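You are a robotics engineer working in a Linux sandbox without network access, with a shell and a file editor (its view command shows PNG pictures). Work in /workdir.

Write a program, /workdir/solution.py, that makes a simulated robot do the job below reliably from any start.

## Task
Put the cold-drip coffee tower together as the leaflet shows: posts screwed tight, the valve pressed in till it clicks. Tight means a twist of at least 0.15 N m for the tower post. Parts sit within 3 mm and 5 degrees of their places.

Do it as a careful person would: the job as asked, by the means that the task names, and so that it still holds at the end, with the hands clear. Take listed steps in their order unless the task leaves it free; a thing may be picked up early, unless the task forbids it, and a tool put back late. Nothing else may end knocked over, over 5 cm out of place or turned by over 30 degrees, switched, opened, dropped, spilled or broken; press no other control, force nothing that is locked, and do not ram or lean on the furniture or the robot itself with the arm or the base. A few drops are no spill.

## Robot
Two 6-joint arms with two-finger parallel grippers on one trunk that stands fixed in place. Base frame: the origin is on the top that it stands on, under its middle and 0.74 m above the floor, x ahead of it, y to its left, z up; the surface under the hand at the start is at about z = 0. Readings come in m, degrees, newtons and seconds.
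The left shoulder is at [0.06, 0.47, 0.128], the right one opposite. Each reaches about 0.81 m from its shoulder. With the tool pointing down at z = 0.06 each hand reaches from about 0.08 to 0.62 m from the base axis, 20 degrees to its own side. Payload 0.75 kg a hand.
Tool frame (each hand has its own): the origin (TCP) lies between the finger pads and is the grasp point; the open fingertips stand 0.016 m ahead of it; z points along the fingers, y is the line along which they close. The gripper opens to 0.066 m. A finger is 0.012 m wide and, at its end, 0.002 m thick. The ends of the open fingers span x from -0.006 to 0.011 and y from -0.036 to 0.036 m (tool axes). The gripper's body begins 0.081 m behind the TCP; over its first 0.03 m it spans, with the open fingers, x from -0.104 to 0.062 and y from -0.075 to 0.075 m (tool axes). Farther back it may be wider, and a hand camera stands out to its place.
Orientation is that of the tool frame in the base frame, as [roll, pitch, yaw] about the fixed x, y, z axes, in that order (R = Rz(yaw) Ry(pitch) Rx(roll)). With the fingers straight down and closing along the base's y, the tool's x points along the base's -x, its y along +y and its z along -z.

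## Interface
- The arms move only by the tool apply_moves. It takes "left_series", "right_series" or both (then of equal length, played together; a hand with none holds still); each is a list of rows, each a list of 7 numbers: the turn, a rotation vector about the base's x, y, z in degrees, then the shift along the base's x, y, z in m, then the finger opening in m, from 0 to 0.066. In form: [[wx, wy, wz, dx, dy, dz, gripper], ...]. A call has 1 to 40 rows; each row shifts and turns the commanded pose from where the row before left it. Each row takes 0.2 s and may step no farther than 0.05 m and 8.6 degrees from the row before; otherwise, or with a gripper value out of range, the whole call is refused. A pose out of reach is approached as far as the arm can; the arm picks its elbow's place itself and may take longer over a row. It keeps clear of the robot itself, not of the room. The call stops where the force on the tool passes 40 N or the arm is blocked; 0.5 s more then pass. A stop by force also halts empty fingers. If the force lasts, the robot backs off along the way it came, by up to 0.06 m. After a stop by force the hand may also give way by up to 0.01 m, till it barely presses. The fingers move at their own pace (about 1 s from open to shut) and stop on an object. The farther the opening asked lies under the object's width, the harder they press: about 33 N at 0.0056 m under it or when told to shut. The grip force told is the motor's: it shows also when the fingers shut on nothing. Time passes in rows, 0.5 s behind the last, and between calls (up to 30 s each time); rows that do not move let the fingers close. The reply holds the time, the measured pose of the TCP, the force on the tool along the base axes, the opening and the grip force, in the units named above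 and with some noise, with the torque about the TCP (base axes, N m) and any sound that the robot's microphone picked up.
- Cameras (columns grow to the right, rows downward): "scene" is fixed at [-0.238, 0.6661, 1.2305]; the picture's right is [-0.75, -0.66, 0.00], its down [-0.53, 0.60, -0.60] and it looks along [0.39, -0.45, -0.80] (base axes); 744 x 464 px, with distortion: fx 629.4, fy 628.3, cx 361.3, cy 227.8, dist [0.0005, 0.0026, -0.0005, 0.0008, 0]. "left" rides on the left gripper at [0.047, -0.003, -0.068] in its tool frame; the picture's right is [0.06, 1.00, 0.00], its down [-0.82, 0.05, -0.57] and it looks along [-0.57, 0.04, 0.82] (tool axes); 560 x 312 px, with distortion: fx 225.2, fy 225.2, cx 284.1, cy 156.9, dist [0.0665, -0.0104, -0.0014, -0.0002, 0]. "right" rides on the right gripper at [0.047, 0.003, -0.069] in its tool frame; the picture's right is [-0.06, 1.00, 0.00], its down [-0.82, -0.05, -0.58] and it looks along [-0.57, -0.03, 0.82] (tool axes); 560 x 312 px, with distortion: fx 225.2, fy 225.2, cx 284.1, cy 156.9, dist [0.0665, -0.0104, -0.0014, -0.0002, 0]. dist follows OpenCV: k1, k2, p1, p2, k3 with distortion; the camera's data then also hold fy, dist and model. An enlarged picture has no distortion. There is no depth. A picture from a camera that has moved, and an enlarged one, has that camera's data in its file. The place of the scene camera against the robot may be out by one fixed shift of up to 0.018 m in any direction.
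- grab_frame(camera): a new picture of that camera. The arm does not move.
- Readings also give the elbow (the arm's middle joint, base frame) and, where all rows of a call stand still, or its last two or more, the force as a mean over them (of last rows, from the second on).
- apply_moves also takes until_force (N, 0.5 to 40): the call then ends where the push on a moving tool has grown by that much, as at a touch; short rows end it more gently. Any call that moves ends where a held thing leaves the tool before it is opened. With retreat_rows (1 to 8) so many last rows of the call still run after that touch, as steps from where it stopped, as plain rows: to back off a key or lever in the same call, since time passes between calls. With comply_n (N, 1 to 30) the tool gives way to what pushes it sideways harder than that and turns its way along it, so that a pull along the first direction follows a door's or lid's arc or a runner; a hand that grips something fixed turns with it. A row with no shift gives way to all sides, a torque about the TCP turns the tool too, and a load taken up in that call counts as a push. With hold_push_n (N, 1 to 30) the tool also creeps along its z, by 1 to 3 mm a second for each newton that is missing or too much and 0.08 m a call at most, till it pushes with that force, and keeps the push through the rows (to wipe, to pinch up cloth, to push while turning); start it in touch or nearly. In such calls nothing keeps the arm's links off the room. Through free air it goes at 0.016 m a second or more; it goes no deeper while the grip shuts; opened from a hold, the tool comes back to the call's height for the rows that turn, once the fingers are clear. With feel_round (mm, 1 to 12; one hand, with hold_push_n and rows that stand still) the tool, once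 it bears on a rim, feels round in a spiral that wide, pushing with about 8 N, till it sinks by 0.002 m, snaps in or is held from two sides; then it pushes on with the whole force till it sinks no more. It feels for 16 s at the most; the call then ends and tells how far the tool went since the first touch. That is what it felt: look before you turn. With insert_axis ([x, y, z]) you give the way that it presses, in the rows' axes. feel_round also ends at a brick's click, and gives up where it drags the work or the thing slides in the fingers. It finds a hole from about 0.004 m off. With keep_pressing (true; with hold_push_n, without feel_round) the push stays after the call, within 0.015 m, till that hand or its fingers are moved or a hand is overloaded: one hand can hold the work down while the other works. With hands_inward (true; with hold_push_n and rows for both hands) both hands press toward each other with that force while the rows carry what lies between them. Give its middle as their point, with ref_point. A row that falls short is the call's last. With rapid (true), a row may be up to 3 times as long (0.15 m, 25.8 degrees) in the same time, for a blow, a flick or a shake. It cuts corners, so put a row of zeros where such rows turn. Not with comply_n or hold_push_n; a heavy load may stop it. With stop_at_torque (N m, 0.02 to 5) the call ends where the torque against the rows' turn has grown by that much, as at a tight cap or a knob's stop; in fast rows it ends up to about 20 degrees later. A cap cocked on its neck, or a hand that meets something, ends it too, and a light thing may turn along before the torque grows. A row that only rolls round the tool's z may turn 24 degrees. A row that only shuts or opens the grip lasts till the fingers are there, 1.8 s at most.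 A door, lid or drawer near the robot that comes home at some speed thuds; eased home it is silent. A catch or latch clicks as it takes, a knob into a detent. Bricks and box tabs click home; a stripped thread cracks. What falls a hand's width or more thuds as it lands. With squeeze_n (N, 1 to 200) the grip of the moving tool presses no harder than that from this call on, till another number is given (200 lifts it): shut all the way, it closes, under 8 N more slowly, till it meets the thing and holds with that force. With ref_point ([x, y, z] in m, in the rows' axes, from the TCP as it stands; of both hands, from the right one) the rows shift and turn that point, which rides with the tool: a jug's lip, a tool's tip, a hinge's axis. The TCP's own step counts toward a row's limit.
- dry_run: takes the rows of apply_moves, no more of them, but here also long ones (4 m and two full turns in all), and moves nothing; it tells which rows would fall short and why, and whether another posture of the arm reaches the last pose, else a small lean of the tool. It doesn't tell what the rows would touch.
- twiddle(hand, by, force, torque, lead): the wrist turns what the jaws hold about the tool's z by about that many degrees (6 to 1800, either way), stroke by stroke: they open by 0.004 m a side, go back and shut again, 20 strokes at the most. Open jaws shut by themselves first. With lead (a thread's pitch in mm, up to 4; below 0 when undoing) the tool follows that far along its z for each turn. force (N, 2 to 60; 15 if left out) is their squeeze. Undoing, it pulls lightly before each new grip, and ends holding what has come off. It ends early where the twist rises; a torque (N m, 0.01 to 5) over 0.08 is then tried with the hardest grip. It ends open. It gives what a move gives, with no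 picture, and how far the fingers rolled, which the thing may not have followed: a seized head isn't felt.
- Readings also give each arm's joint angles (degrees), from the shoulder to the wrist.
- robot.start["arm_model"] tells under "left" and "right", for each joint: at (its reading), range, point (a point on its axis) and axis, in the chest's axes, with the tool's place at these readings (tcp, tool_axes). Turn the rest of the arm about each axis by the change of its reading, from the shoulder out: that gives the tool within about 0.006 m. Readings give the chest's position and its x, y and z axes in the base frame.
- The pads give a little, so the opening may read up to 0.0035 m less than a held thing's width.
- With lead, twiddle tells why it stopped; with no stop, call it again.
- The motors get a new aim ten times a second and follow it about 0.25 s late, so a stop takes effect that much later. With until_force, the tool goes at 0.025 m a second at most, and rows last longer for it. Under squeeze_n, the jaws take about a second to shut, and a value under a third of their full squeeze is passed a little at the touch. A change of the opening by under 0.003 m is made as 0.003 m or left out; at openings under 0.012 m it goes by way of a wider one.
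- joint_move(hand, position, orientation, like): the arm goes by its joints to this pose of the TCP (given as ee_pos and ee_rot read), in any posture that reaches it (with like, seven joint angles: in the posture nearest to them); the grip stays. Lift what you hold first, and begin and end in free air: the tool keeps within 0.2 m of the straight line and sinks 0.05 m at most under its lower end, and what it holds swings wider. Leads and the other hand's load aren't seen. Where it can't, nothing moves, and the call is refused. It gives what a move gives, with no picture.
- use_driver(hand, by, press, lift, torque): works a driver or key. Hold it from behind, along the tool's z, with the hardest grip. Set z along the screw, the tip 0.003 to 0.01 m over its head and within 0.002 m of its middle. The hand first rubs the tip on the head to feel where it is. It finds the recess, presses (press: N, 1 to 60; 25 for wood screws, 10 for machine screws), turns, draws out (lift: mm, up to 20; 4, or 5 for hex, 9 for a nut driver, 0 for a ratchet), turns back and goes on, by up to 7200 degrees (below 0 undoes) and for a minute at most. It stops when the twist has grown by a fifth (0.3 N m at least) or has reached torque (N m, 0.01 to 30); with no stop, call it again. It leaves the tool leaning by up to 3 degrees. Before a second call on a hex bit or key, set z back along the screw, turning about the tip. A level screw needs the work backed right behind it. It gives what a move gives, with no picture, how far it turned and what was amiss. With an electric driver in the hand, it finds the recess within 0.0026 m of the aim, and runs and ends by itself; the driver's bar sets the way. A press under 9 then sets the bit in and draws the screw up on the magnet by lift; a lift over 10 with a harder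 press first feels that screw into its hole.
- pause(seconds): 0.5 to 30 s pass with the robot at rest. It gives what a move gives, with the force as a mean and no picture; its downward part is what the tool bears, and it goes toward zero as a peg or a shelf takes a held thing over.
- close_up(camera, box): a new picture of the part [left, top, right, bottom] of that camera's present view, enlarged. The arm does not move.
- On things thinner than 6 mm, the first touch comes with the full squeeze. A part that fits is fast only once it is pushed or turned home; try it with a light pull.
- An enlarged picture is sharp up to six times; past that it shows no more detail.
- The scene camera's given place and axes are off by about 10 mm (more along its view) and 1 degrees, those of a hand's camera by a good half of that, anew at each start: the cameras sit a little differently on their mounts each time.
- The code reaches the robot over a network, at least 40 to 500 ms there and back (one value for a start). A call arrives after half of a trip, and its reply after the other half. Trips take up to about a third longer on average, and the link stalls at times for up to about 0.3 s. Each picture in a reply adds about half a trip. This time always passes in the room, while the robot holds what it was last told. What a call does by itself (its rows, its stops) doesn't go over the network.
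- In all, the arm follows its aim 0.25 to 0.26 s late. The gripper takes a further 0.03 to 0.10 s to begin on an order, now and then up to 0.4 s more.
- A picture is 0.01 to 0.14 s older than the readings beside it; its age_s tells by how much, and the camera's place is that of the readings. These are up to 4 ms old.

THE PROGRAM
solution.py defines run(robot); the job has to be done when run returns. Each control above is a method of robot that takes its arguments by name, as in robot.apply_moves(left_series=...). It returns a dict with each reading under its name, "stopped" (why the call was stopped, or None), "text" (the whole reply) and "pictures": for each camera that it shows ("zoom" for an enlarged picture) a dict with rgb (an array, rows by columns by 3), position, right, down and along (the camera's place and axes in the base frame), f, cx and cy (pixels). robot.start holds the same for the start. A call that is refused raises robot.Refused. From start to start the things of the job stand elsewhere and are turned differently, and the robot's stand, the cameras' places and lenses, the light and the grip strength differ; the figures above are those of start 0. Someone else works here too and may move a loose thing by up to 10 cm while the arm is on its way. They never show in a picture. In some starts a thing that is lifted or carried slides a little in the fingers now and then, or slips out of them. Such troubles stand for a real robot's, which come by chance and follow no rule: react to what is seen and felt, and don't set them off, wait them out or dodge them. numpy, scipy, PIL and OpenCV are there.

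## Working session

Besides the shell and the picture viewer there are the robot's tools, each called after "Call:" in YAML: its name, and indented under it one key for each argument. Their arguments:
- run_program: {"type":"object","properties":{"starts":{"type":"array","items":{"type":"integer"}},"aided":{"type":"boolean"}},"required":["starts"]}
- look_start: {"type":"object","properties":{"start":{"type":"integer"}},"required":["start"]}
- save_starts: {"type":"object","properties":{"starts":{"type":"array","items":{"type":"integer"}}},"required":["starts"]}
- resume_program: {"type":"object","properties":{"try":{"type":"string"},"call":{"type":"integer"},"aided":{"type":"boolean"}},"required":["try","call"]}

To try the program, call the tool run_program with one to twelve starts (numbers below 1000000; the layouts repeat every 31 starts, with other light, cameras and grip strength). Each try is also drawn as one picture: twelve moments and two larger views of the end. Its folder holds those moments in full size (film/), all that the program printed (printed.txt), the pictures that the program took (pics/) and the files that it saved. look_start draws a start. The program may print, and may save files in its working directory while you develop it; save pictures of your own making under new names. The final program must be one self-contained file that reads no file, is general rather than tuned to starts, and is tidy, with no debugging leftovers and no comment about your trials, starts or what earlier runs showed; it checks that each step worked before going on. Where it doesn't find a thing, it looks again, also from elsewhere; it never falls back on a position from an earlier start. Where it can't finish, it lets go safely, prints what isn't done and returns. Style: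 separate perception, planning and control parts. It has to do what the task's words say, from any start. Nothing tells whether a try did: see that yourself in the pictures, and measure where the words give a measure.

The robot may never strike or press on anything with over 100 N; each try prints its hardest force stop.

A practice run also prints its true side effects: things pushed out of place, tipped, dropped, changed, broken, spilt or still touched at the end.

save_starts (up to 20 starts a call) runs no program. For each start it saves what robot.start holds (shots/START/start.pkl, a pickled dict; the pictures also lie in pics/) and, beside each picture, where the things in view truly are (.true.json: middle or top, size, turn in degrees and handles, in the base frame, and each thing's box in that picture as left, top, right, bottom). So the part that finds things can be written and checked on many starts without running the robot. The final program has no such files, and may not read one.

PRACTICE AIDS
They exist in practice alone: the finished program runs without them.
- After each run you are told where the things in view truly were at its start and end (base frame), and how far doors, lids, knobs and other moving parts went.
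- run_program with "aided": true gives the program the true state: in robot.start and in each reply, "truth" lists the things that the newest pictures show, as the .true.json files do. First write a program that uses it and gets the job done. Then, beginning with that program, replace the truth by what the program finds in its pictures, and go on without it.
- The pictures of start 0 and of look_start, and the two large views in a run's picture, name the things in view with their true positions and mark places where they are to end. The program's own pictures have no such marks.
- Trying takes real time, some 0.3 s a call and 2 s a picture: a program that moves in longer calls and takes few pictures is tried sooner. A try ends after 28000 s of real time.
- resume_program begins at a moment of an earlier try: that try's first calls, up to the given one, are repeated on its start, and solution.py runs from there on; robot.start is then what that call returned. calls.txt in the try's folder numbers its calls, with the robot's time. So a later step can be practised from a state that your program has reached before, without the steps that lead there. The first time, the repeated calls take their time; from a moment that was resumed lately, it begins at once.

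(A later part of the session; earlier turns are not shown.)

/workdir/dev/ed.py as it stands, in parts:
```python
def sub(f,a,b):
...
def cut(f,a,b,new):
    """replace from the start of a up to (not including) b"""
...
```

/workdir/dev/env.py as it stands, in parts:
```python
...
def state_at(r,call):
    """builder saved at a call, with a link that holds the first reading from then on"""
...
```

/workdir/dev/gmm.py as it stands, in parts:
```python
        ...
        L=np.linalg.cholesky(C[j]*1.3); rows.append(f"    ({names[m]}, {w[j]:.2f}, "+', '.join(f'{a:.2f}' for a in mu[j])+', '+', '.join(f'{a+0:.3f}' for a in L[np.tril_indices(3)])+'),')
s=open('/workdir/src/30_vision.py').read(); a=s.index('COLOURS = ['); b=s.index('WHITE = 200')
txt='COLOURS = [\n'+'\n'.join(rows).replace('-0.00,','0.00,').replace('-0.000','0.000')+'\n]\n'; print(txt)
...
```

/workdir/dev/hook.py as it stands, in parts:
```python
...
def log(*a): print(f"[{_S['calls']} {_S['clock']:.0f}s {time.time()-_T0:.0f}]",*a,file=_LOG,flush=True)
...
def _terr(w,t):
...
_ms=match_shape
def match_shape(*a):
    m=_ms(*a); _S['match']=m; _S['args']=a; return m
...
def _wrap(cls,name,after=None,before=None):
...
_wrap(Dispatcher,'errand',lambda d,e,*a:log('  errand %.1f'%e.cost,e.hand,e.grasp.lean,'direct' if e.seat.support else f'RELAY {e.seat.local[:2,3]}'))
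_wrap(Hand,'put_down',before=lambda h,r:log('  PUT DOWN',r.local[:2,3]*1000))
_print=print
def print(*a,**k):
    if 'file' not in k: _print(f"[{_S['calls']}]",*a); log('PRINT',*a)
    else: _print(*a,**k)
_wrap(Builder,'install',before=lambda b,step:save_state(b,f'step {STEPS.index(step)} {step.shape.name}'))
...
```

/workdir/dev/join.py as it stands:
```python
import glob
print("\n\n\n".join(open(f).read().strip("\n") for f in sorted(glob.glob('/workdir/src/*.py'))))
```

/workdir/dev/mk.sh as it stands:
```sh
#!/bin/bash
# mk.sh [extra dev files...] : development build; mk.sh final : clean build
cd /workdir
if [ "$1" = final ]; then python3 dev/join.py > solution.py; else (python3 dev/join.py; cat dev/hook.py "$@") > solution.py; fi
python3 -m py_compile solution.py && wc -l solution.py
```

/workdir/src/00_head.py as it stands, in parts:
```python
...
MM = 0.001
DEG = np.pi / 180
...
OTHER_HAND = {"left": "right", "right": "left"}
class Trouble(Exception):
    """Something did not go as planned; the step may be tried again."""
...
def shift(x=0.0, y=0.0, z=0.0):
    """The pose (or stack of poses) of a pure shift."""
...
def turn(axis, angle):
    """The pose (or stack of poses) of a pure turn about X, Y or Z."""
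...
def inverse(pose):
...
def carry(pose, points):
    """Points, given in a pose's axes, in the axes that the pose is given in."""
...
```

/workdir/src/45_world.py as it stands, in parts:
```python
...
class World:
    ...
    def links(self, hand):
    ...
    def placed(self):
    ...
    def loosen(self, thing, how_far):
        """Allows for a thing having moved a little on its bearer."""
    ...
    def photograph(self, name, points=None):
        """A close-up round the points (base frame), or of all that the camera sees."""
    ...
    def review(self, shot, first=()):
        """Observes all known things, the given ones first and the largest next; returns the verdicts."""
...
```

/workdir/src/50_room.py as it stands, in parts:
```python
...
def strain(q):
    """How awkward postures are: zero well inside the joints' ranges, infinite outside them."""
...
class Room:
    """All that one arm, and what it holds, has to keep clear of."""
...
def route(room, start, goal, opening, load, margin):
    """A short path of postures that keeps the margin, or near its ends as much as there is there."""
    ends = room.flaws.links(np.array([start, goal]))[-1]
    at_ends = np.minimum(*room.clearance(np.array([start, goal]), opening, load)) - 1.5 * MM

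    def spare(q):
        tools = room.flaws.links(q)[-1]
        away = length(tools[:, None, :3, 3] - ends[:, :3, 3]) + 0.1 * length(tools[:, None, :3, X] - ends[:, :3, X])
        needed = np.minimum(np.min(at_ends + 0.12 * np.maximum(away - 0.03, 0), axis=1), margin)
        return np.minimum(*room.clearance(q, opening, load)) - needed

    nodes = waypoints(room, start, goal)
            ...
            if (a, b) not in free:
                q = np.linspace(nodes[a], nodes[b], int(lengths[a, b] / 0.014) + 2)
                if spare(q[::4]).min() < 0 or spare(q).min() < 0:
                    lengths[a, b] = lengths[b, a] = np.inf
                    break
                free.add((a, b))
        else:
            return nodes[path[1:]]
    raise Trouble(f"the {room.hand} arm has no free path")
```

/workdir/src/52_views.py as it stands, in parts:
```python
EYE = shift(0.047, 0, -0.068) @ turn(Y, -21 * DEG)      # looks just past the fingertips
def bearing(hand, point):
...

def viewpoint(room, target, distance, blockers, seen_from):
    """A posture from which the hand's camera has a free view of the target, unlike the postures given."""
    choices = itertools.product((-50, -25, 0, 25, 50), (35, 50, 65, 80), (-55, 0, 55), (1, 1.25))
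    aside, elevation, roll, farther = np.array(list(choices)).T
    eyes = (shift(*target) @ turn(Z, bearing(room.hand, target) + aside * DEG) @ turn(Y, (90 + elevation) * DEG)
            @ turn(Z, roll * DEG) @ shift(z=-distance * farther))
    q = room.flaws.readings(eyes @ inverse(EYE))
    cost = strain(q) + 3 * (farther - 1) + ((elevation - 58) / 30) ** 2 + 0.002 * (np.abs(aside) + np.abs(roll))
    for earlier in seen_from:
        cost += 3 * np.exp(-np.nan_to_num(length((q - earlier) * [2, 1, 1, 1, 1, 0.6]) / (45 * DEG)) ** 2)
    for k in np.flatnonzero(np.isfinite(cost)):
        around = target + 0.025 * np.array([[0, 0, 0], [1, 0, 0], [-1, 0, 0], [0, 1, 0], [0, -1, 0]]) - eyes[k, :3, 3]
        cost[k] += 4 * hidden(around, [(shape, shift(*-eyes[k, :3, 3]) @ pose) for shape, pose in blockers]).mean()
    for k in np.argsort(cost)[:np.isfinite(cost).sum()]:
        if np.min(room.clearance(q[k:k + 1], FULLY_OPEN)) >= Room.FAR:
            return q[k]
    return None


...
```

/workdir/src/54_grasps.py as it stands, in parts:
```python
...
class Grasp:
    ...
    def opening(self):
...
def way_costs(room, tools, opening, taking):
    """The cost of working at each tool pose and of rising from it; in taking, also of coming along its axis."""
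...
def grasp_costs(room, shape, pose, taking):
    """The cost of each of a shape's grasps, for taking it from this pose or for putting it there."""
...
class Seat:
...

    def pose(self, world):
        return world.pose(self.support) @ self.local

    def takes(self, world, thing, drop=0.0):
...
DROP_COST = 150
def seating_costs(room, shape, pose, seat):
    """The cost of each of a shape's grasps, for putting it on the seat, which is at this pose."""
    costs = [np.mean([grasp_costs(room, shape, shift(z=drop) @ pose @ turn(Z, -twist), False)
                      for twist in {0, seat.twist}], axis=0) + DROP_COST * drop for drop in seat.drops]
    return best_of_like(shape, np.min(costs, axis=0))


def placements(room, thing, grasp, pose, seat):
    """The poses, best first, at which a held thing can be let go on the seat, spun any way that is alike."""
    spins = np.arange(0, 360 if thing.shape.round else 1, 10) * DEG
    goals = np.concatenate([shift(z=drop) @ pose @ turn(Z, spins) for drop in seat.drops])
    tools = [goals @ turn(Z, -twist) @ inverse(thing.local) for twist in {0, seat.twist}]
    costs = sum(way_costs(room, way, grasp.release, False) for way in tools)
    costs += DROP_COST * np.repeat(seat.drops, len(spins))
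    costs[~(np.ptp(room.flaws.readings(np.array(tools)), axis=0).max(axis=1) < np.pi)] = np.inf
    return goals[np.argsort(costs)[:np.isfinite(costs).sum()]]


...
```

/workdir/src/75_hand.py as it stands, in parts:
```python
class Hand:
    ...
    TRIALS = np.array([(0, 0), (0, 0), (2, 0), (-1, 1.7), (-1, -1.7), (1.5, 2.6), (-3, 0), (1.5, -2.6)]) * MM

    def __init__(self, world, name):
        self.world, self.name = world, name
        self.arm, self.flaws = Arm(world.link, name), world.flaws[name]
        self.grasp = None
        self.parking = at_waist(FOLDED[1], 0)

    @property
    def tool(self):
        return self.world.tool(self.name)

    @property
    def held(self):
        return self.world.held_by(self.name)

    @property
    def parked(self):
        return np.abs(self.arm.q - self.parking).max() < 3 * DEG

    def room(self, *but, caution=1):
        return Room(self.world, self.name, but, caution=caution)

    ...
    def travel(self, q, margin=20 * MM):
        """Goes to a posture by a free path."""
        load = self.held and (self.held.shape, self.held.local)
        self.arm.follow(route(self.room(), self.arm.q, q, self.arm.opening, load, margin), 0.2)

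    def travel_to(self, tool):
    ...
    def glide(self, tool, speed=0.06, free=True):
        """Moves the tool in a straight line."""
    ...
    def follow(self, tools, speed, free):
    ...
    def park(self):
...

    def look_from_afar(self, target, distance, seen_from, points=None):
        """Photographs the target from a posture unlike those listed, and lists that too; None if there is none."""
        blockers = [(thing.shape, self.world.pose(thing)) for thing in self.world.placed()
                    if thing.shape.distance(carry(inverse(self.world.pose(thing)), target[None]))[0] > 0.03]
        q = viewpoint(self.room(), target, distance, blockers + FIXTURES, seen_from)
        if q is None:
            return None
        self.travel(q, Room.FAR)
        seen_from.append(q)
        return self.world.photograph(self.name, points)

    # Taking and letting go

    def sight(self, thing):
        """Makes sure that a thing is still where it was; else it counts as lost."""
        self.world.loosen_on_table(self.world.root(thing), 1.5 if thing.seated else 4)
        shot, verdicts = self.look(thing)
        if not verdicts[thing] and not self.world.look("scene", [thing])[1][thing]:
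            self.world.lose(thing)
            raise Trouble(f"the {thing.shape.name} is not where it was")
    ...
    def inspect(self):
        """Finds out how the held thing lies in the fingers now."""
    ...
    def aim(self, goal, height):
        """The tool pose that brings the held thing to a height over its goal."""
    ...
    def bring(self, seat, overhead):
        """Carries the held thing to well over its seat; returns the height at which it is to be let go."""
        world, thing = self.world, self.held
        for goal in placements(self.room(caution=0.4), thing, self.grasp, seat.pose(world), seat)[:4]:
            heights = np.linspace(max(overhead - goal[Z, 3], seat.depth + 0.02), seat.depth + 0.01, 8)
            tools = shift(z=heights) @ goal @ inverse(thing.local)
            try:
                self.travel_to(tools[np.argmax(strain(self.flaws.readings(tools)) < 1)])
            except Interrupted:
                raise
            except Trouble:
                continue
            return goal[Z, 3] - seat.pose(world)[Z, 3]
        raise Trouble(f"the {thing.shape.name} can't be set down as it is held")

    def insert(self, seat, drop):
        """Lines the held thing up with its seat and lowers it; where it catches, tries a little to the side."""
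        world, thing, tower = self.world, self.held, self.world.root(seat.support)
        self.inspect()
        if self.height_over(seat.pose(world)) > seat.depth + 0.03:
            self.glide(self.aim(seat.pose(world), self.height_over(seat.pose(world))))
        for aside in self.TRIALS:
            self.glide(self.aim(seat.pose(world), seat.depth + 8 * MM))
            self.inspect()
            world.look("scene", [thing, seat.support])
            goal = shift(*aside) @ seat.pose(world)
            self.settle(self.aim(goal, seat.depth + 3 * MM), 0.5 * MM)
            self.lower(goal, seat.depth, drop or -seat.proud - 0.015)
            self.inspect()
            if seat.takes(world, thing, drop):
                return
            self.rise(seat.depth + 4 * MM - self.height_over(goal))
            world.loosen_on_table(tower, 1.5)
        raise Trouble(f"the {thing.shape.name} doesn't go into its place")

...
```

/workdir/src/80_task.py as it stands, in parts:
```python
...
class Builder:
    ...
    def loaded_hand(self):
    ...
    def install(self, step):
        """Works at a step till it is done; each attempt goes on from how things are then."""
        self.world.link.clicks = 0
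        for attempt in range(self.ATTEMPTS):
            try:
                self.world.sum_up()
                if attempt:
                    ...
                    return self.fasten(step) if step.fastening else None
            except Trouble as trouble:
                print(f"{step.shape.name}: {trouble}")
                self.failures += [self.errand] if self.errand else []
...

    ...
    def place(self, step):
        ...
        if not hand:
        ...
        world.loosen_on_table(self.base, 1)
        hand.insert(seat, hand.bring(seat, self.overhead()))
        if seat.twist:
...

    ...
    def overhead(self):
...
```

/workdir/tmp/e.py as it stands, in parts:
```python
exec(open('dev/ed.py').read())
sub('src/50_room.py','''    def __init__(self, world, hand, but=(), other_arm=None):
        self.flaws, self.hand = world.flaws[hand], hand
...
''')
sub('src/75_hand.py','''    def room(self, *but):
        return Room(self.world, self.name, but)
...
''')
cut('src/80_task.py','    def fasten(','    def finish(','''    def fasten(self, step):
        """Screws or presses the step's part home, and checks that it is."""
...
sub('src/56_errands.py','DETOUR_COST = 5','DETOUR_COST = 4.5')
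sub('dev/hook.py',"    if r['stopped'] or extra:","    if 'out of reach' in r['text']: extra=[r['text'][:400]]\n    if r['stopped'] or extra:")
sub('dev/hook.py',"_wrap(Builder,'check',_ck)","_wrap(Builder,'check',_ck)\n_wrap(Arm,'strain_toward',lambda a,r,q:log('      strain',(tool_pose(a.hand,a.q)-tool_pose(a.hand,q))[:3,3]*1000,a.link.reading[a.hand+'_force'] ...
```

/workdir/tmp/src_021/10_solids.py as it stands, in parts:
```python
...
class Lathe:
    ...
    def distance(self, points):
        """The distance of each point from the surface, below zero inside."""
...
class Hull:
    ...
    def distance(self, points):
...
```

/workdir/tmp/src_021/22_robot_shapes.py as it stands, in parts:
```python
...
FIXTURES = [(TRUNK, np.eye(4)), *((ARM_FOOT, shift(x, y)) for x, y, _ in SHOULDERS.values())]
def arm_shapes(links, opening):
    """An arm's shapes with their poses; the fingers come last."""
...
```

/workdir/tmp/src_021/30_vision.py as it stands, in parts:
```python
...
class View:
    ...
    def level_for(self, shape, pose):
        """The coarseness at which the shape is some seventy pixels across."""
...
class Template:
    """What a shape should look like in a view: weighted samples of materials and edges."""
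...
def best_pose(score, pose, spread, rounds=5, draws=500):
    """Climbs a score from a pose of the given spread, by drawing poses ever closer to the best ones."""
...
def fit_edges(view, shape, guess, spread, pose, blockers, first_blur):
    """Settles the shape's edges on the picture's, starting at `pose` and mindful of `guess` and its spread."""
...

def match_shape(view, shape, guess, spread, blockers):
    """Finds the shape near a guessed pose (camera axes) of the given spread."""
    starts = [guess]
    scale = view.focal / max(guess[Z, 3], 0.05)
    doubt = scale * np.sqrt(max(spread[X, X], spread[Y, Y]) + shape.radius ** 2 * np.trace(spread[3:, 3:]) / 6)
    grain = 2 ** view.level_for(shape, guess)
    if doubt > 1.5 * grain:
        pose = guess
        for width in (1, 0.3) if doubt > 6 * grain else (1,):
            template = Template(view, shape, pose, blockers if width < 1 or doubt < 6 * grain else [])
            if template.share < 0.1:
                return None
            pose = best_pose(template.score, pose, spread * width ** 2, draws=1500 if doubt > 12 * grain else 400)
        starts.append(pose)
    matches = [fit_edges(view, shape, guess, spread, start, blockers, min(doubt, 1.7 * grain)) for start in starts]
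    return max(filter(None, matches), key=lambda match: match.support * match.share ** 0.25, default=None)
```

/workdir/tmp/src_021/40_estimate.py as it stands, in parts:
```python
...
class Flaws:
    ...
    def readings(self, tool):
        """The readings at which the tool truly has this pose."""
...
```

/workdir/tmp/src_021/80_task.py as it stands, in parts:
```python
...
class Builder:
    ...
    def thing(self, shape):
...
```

```bash
cd /workdir && python3 - <<'E'
exec(open('dev/ed.py').read())
cut('src/30_vision.py','def match_shape(',None,'''def match_shape(view, shape, guess, spread, blockers):
    """Finds the shape near a guessed pose (camera axes) of the given spread, as the best of a few fits."""
    scale = view.focal / max(guess[Z, 3], 0.05)
    doubt = scale * np.sqrt(max(spread[X, X], spread[Y, Y]) + shape.radius ** 2 * np.trace(spread[3:, 3:]) / 6)
    grain = 2 ** view.level_for(shape, guess)
    starts = [(guess, 0.35), (guess, 1)]
    if doubt > 1.5 * grain:
        pose = guess
        for width in (1, 0.3) if doubt > 6 * grain else (1,):
            template = Template(view, shape, pose, blockers if width < 1 or doubt < 6 * grain else [])
            if template.share < 0.1:
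                return None
            pose = best_pose(template.score, pose, spread * width ** 2, draws=1500 if doubt > 12 * grain else 400)
        starts.append((pose, 1))
    matches = [fit_edges(view, shape, guess, spread * width ** 2, pose, blockers, min(doubt * width, 1.7 * grain))
               for pose, width in starts]
    return max(filter(None, matches), key=lambda match: match.support * match.share ** 0.25, default=None)


''')
# route
sub('src/50_room.py','''    ends = room.flaws.links(np.array([start, goal]))[-1]
    at_ends''','''    if not np.all(np.isfinite(goal)):
        return None
    ends = room.flaws.links(np.array([start, goal]))[-1]
    at_ends''')
sub('src/50_room.py','''    """A short path of postures that keeps the margin, or near its ends as much as there is there."""''','''    """A short path of postures that keeps the margin, or near its ends as much as there is there; or None."""''')
sub('src/50_room.py','''    raise Trouble(f"the {room.hand} arm has no free path")
''','''    return None


''')
sub('src/75_hand.py','''        """Goes to a posture by a free path."""
        load = self.held and (self.held.shape, self.held.local)
        self.arm.follow(route(self.room(), self.arm.q, q, self.arm.opening, load, margin), 0.2)
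''','''        """Goes to a posture by a free path; where there is none that keeps the margin, by a closer and slower one."""
        room, load = self.room(), self.held and (self.held.shape, self.held.local)
        for share in (1, 0.55, 0.25):
            if (path := route(room, self.arm.q, q, self.arm.opening, load, share * margin)) is not None:
                return self.arm.follow(path, 0.05 + 0.15 * share)
        raise Trouble(f"the {self.name} arm has no free path")
''')
sub('src/75_hand.py','''            try:
                self.travel_to(tools[np.argmax(strain(self.flaws.readings(tools)) < 1)])
''','''            try:
                self.travel_to(tools[np.argmin(np.maximum(strain(self.flaws.readings(tools)), 1))])
''')
# twists
sub('src/54_grasps.py','''    def pose(self, world):
        return world.pose(self.support) @ self.local
''','''    @property
    def twists(self):
        return [turn(Z, -twist) for twist in {0, self.twist / 2, self.twist}]

    def pose(self, world):
        return world.pose(self.support) @ self.local
''')
sub('src/54_grasps.py','''    costs = [np.mean([grasp_costs(room, shape, shift(z=drop) @ pose @ turn(Z, -twist), False)
                      for twist in {0, seat.twist}], axis=0) + DROP_COST * drop for drop in seat.drops]
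''','''    costs = [np.mean([grasp_costs(room, shape, shift(z=drop) @ pose @ twist, False) for twist in seat.twists], axis=0)
             + DROP_COST * drop for drop in seat.drops]
''')
sub('src/54_grasps.py','''    spins = np.arange(0, 360 if thing.shape.round else 1, 10) * DEG
''','''    spins = np.arange(0, 360 if thing.shape.round else 1, 7.5) * DEG
''')
sub('src/54_grasps.py','''    tools = [goals @ turn(Z, -twist) @ inverse(thing.local) for twist in {0, seat.twist}]
    costs = sum(way_costs(room, way, grasp.release, False) for way in tools)
    costs += DROP_COST * np.repeat(seat.drops, len(spins))
    costs[~(np.ptp(room.flaws.readings(np.array(tools)), axis=0).max(axis=1) < np.pi)] = np.inf
''','''    costs = np.mean([way_costs(room, goals @ twist @ inverse(thing.local), grasp.release, False)
                     for twist in seat.twists], axis=0) + DROP_COST * np.repeat(seat.drops, len(spins))
''')
# side view
sub('src/52_views.py','''def viewpoint(room, target, distance, blockers, seen_from):''','''def viewpoint(room, target, distance, steepness, blockers, seen_from):''')
sub('src/52_views.py','''(35, 50, 65, 80), (-55, 0, 55), (1, 1.25))
    aside, elevation, roll''','''(-23, -8, 7, 22), (-55, 0, 55), (1, 1.25))
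    aside, steeper, roll''')
sub('src/52_views.py','''    eyes = (shift(*target) @ turn(Z, bearing(room.hand, target) + aside * DEG) @ turn(Y, (90 + elevation) * DEG)
            @ turn(Z, roll * DEG) @ shift(z=-distance * farther))''','''    eyes = (shift(*target) @ turn(Z, bearing(room.hand, target) + aside * DEG)
            @ turn(Y, (90 + steepness + steeper) * DEG) @ turn(Z, roll * DEG) @ shift(z=-distance * farther))''')
sub('src/52_views.py','((elevation - 58) / 30) ** 2','(steeper / 30) ** 2')
cut('src/75_hand.py','    def look_from_afar','    # Taking and letting go','''    def look_from_afar(self, target, distance, seen_from, points=None, steepness=58):
        """Photographs the target from a posture unlike those listed, and lists that too; None if there is none."""
        world, other = self.world, OTHER_HAND[self.name]
        blockers = [(thing.shape, world.pose(thing)) for thing in world.placed()
                    if thing.shape.distance(carry(inverse(world.pose(thing)), target[None]))[0] > 0.03]
        blockers += FIXTURES + arm_shapes(world.links(other), world.link.opening(other))
        q = viewpoint(self.room(), target, distance, steepness, blockers, seen_from)
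        if q is None:
            return None
        self.travel(q, Room.FAR)
        seen_from.append(q)
        return world.photograph(self.name, points)

    def look_on(self, thing, support):
        """Looks from the side at a thing that the other hand holds over its support, and makes way again."""
        pose = self.world.pose(thing)
        points = carry(pose, np.vstack([thing.shape.skin, 0.06 * np.eye(3), -0.06 * np.eye(3)]))
        if shot := self.look_from_afar(pose[:3, 3], 0.24, [], points, steepness=30):
            self.world.loosen(thing, self.IN_GRIP)
            self.world.review(shot, [thing, support])
        self.park()

''')
sub('src/75_hand.py','''    def insert(self, seat, drop):
        """Lines the held thing up with its seat and lowers it; where it catches, tries a little to the side."""''','''    def insert(self, seat, drop, helper):
        """Lines the held thing up with its seat and lowers it.

        Where it catches, the helping hand looks on, and it is tried again, also a little to the side.
        """''')
sub('src/75_hand.py','''        for aside in self.TRIALS:
            self.glide(self.aim(seat.pose(world), seat.depth + 8 * MM))
            self.inspect()
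''','''        for trial, aside in enumerate(self.TRIALS):
            self.glide(self.aim(seat.pose(world), seat.depth + 8 * MM))
            self.inspect()
            if trial % 3 == 1:
                helper.look_on(thing, seat.support)
''')
sub('src/80_task.py','hand.insert(seat, hand.bring(seat, self.overhead()))','hand.insert(seat, hand.bring(seat, self.overhead()), self.hands[OTHER_HAND[hand.name]])')
sub('src/80_task.py','''            except Trouble as trouble:
                print(f"{step.shape.name}: {trouble}")''','''            except Exception as trouble:
                print(f"{step.shape.name}: {trouble}")''')
sub('src/80_task.py','''        except Trouble as trouble:
            print(f"Stopped''','''        except Exception as trouble:
            print(f"Stopped''')
sub('dev/hook.py','''log('PRINT',*a)
''','''log('PRINT',*a); e=sys.exc_info()[1]; e is not None and not isinstance(e,Trouble) and log(traceback.format_exc())
''')
sub('dev/hook.py','''_wrap(Hand,'put_down\'''','''_wrap(Hand,'look_on',lambda h,r,t,s:log('  LOOKED ON',_terr(h.world,t),'support',_terr(h.world,s)),lambda h,t,s:log('  look on',_terr(h.world,t)))
_wrap(Hand,'put_down\'''')
E
cat src/35_search.py; sed -n 1,60p src/22_robot_shapes.py
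```

```text
@dataclass
class Find:
    """A place (base frame) at which a picture seems to show a shape."""
    shape: Shape
    pose: np.ndarray
    score: float
    support: float = 0.0


def on_table(shape, attitude):
    """The pose with this attitude at which the shape just touches the table, its centre over the origin."""
    x, y, _ = attitude[:3, :3] @ shape.centre
    return shift(-x, -y, -carry(attitude, shape.skin)[:, Z].min()) @ attitude


@functools.cache
def resting_tilts(shape):
    """The tilts at which a shape can rest on the table, upright first."""
    if not shape.round:
        return [0.0, np.pi] if shape in (DARK_SHELF, PALE_SHELF) else [0.0]
    profile = shape.solids[0].profile
    section = np.vstack([profile, profile * [-1, 1]])
    middle = np.array([0, np.average(shape.skin[:, Z])])
    hull = ConvexHull(section)
    tilts = {0.0}
    for (start, end), (outward, upward, _) in zip(section[hull.simplices], hull.equations):
        if outward > -1e-6 and (middle - start) @ (end - start) > 0 and (middle - end) @ (start - end) > 0:
            tilts.add(round(abs(np.arctan2(outward, -upward)), 3))
    return sorted(tilts)


def attitudes(shape, tilts):
    """Poses on the table at these tilts, turned every way that looks different."""
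    yaws = np.arange(0, 360, 20 if shape.round else 12) * DEG
    return [on_table(shape, turn(Z, yaw) @ turn(Y, tilt))
            for tilt in tilts for yaw in (yaws[:1] if shape.round and np.sin(tilt) < 0.01 else yaws)]


def in_work_area(points):
    return np.all((points[..., :2] > WORK_AREA[0]) & (points[..., :2] < WORK_AREA[1]), axis=-1)


def patches(view, camera, shape, height, count):
    """The middles of the patches of a shape's main colour, as points at that height over the table."""
    solid = next(solid for solid in shape.solids if shape.colour in solid.materials)
    level = 2 if view.size[0] > 800 else 1
    evidence = np.maximum(view.maps(level)[1:-1, 1:-1, shape.colour], 0).astype(np.float32) / 70
    size = view.focal * solid.radius / length(camera[:3, 3] * [0, 0, 1.3]) / 2 ** level
    smooth = cv2.GaussianBlur(evidence, (0, 0), max(0.3 * size, 1), borderType=cv2.BORDER_CONSTANT)
    rows, columns = np.nonzero((smooth == ndimage.maximum_filter(smooth, int(0.7 * size) + 3)) & (smooth > 0.12))
    rays = view.rays((np.column_stack([columns, rows]) + 0.5) * 2 ** level - 0.5) @ camera[:3, :3].T
    points = camera[:3, 3] + rays * (height - camera[Z, 3]) / np.minimum(rays[:, Z:], -1e-3)
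    order = np.argsort(-smooth[rows, columns])
    return solid, points[order][in_work_area(points[order])][:count]


def search(view, camera, shape, tilts, count):
    """The likeliest places of a shape that rests at one of the tilts; `camera` is the view's pose."""
    to_camera = inverse(camera)
    ways = attitudes(shape, tilts)
    solid, points = patches(view, camera, shape, min(shape.centre[Z], 0.04), count)
    reach = max(0.5 * solid.radius, 0.02)
    steps = np.linspace(-reach, reach, 11)
    grid = shift(*np.array(np.meshgrid(steps, steps)).reshape(2, -1))
    finds = []
    for point in points:
        rough = []
        for way in ways:
            pose = shift(*(point - carry(way, solid.centre[None])[0])[:2]) @ way
            template = Template(view, shape, to_camera @ pose, [])
            scores = template.score(to_camera @ grid @ pose, coarser=1)
            rough.append(Find(shape, grid[scores.argmax()] @ pose, scores.max()))
        rough.sort(key=lambda find: -find.score)
        finds += [polished(view, camera, find) for find in rough[:3] if find.score > max(0.15, 0.7 * rough[0].score)]
    return finds


def polished(view, camera, find):
    """A rough find, moved to where it fits best."""
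    shape, pose = find.shape, inverse(camera) @ find.pose
    lean = 7 * DEG if shape in (DARK_SHELF, PALE_SHELF) or tilt_of(find.pose) > 0.1 else 1 * DEG
    step = max(0.08 * min(shape.radius, 0.1), 3 * MM)
    axes = np.kron(np.eye(2), camera[:3, :3].T)
    spread = axes @ np.diag([step, step, 3 * MM + 0.6 * lean * shape.radius, lean, lean, 6 * DEG]) ** 2 @ axes.T
    for width in (1, 0.3):
        pose = best_pose(Template(view, shape, pose, []).score, pose, spread * width ** 2, draws=300)
    match = fit_edges(view, shape, pose, spread, pose, [], 2 ** view.level_for(shape, pose))
    return Find(shape, camera @ (match.pose if match else pose), find.score, match.support if match else 0.0)


def merit(view, camera, find):
    """How sure a find is, judged on the part of it that nothing else accounts for."""
    pose = inverse(camera) @ find.pose
    template = Template(view, find.shape, pose, [])
    share = template.open_share(pose)
    score = template.score(pose[None])[0] / max(share, 0.6)
    return 0.6 * score + 0.4 * min(find.support / max(share, 0.6), 1) - 0.1 * (tilt_of(find.pose) > 0.3)


def surest(finds, shapes, enough):
    """The best find, once the listed shapes are shared out over the places where something was found."""
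    centres = np.array([carry(find.pose, find.shape.centre[None])[0] for find in finds])
    sites = np.argmax(length(centres[:, None, :2] - centres[:, :2]) < 0.025, axis=1)
    margins = np.array([[(find.score - enough) * (find.shape is shape) for find in finds] for shape in shapes])
    table = np.stack([np.max(margins * (sites == site), axis=1).clip(0) for site in range(len(finds))], axis=1)
    row, site = max(zip(*linear_sum_assignment(table, maximize=True)), key=lambda pair: table[pair])
    return finds[np.argmax(margins[row] * (sites == site))] if table[row, site] > 0 else None


def identify(view, camera, shapes):
    """Finds as many of the listed shapes as the picture shows: large before small, upright before toppled."""
    missing, found = list(shapes), []
    for smallest, enough, toppled in ((0.08, 0.8, False), (0.08, 0.68, True), (0, 0.84, False), (0, 0.72, True)):
        finds = [find for shape in dict.fromkeys(missing) if shape.radius > smallest
                 for find in search(view, camera, shape, resting_tilts(shape)[:None if toppled else 1],
                                    4 + 2 * missing.count(shape))]
        while finds:
            for find in finds:
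                find.score = merit(view, camera, find)
            best = surest(finds, missing, enough)
            if best is None:
                break
            found.append(best)
            missing.remove(best.shape)
            view.claim(best.shape, inverse(camera) @ best.pose)
            finds = [find for find in finds if find.shape in missing and find is not best and find.score > 0.4]
    return found


@functools.lru_cache(maxsize=64)
def finger_ends(opening):
    """The front parts of both fingers, in the tool's axes, at an opening given in millimetres."""
    corners = np.array([(8, 0, 16), (8, 1.75, 16), (-2, 0, 16), (-2, 1.75, 16),
                        (18.8, 2, -40), (18.8, 26.9, -40), (-22.6, 5.7, -40), (-22.6, 26.9, -40)])
    return Shape("fingers", [Hull(BLACK, (corners + [0, opening / 2, 0]) * [1, side, 1]) for side in (1, -1)])


@functools.lru_cache(maxsize=64)
def finger_roots(opening):
    section = ((19, -39), (32, -52), (32, -66), (20, -81), (-22, -39), (-29, -60), (-22, -81))
    corners = np.array([(x, opening / 2 + y, z) for x, z in section for y in (3, 27 if z > -40 else 34)])
    return Shape("finger roots", [Hull(BLACK, corners * [1, side, 1]) for side in (1, -1)])


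def fingers(opening):
    millimetres = round(opening / MM, 1)
    return finger_ends(millimetres), finger_roots(millimetres)


GRIPPER_BODY = Shape("gripper", [
    box(BLACK, (-29, 29), (-75, 75), (-108, -81)), box(BLACK, (-28, 28), (-25, 25), (-150, -108)),
    box(BLACK, (-105, -28), (-32, 32), (-135, -85)), box(BLACK, (28, 64), (-12, 12), (-95, -66))])
# The links behind the gripper, each in the axes that `link_poses` gives it.
LINKS = [
    Shape("turret", [Lathe(BLACK, [(0, -128), (66, -128), (66, -55), (50, -45), (50, 20), (0, 20)])]),
    Shape("upper arm", [box(BLACK, (-22, 22), (-55, 55), (-20, 70)), box(BLACK, (-12, 12), (-22, 22), (70, 235)),
                        box(BLACK, (-22, 78), (-55, 55), (235, 322))]),
    Shape("forearm", [box(BLACK, (-18, 60), (-55, 55), (-20, 20)), box(BLACK, (60, 200), (-24, 24), (-24, 20))]),
    Shape("wrist motors", [box(BLACK, (-100, 15), (-38, 38), (-20, 20))]),
    Shape("wrist", [box(BLACK, (-18, 70), (-28, 28), (-18, 55))])]
ARM_FOOT = Shape("arm foot", [Lathe(BLACK, [(0, 0), (108, 0), (108, 12), (0, 12)]),
                              box(BLACK, (-200, -50), (-55, 55), (0, 55))])
TRUNK = Shape("trunk", [
    Lathe(PLAIN, [(0, 0), (52, 0), (52, 35), (42, 40), (42, 75), (25, 125), (0, 125)]),
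    Hull(PLAIN, [(35 - 0.34 * z + x, y, z) for z in (100, 700) for x, y in ((-22, 0), (22, 0), (0, -22), (0, 22))])])
FIXTURES = [(TRUNK, np.eye(4)), *((ARM_FOOT, shift(x, y)) for x, y, _ in SHOULDERS.values())]


def arm_shapes(links, opening):
    """An arm's shapes with their poses; the fingers come last."""
    return [*zip(LINKS, links), *((shape, links[-1]) for shape in (GRIPPER_BODY, *fingers(opening)))]
```

```bash
cd /workdir && dev/mk.sh && python3 - <<'E'
exec(open('/workdir/dev/env.py').read())
b=state_at('023_start4',853); w=b.world; h=b.hands['right']; th=b.loaded_hand().held
pose=w.pose(th); other='left'; target=pose[:3,3]
blockers = [(thing.shape, w.pose(thing)) for thing in w.placed() if thing.shape.distance(carry(inverse(w.pose(thing)), target[None]))[0] > 0.03]+FIXTURES + arm_shapes(w.links(other), w.link.opening(other))
t=time.time(); q=viewpoint(h.room(),target,.24,30,blockers,[]); print(q/DEG,time.time()-t, (h.flaws.links(q)[-1]@EYE)[:3,3],target)
print(route(h.room(),h.arm.q,q,h.arm.opening,None,.04)/DEG)
E
```

```text
2866 solution.py
[65.08 -7.13 80.28  0.3  58.65  2.54] 0.09480738639831543 [ 0.22 -0.13  0.39] [0.31 0.07 0.3 ]
[[65.08 -7.13 80.28  0.3  58.65  2.54]]
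```

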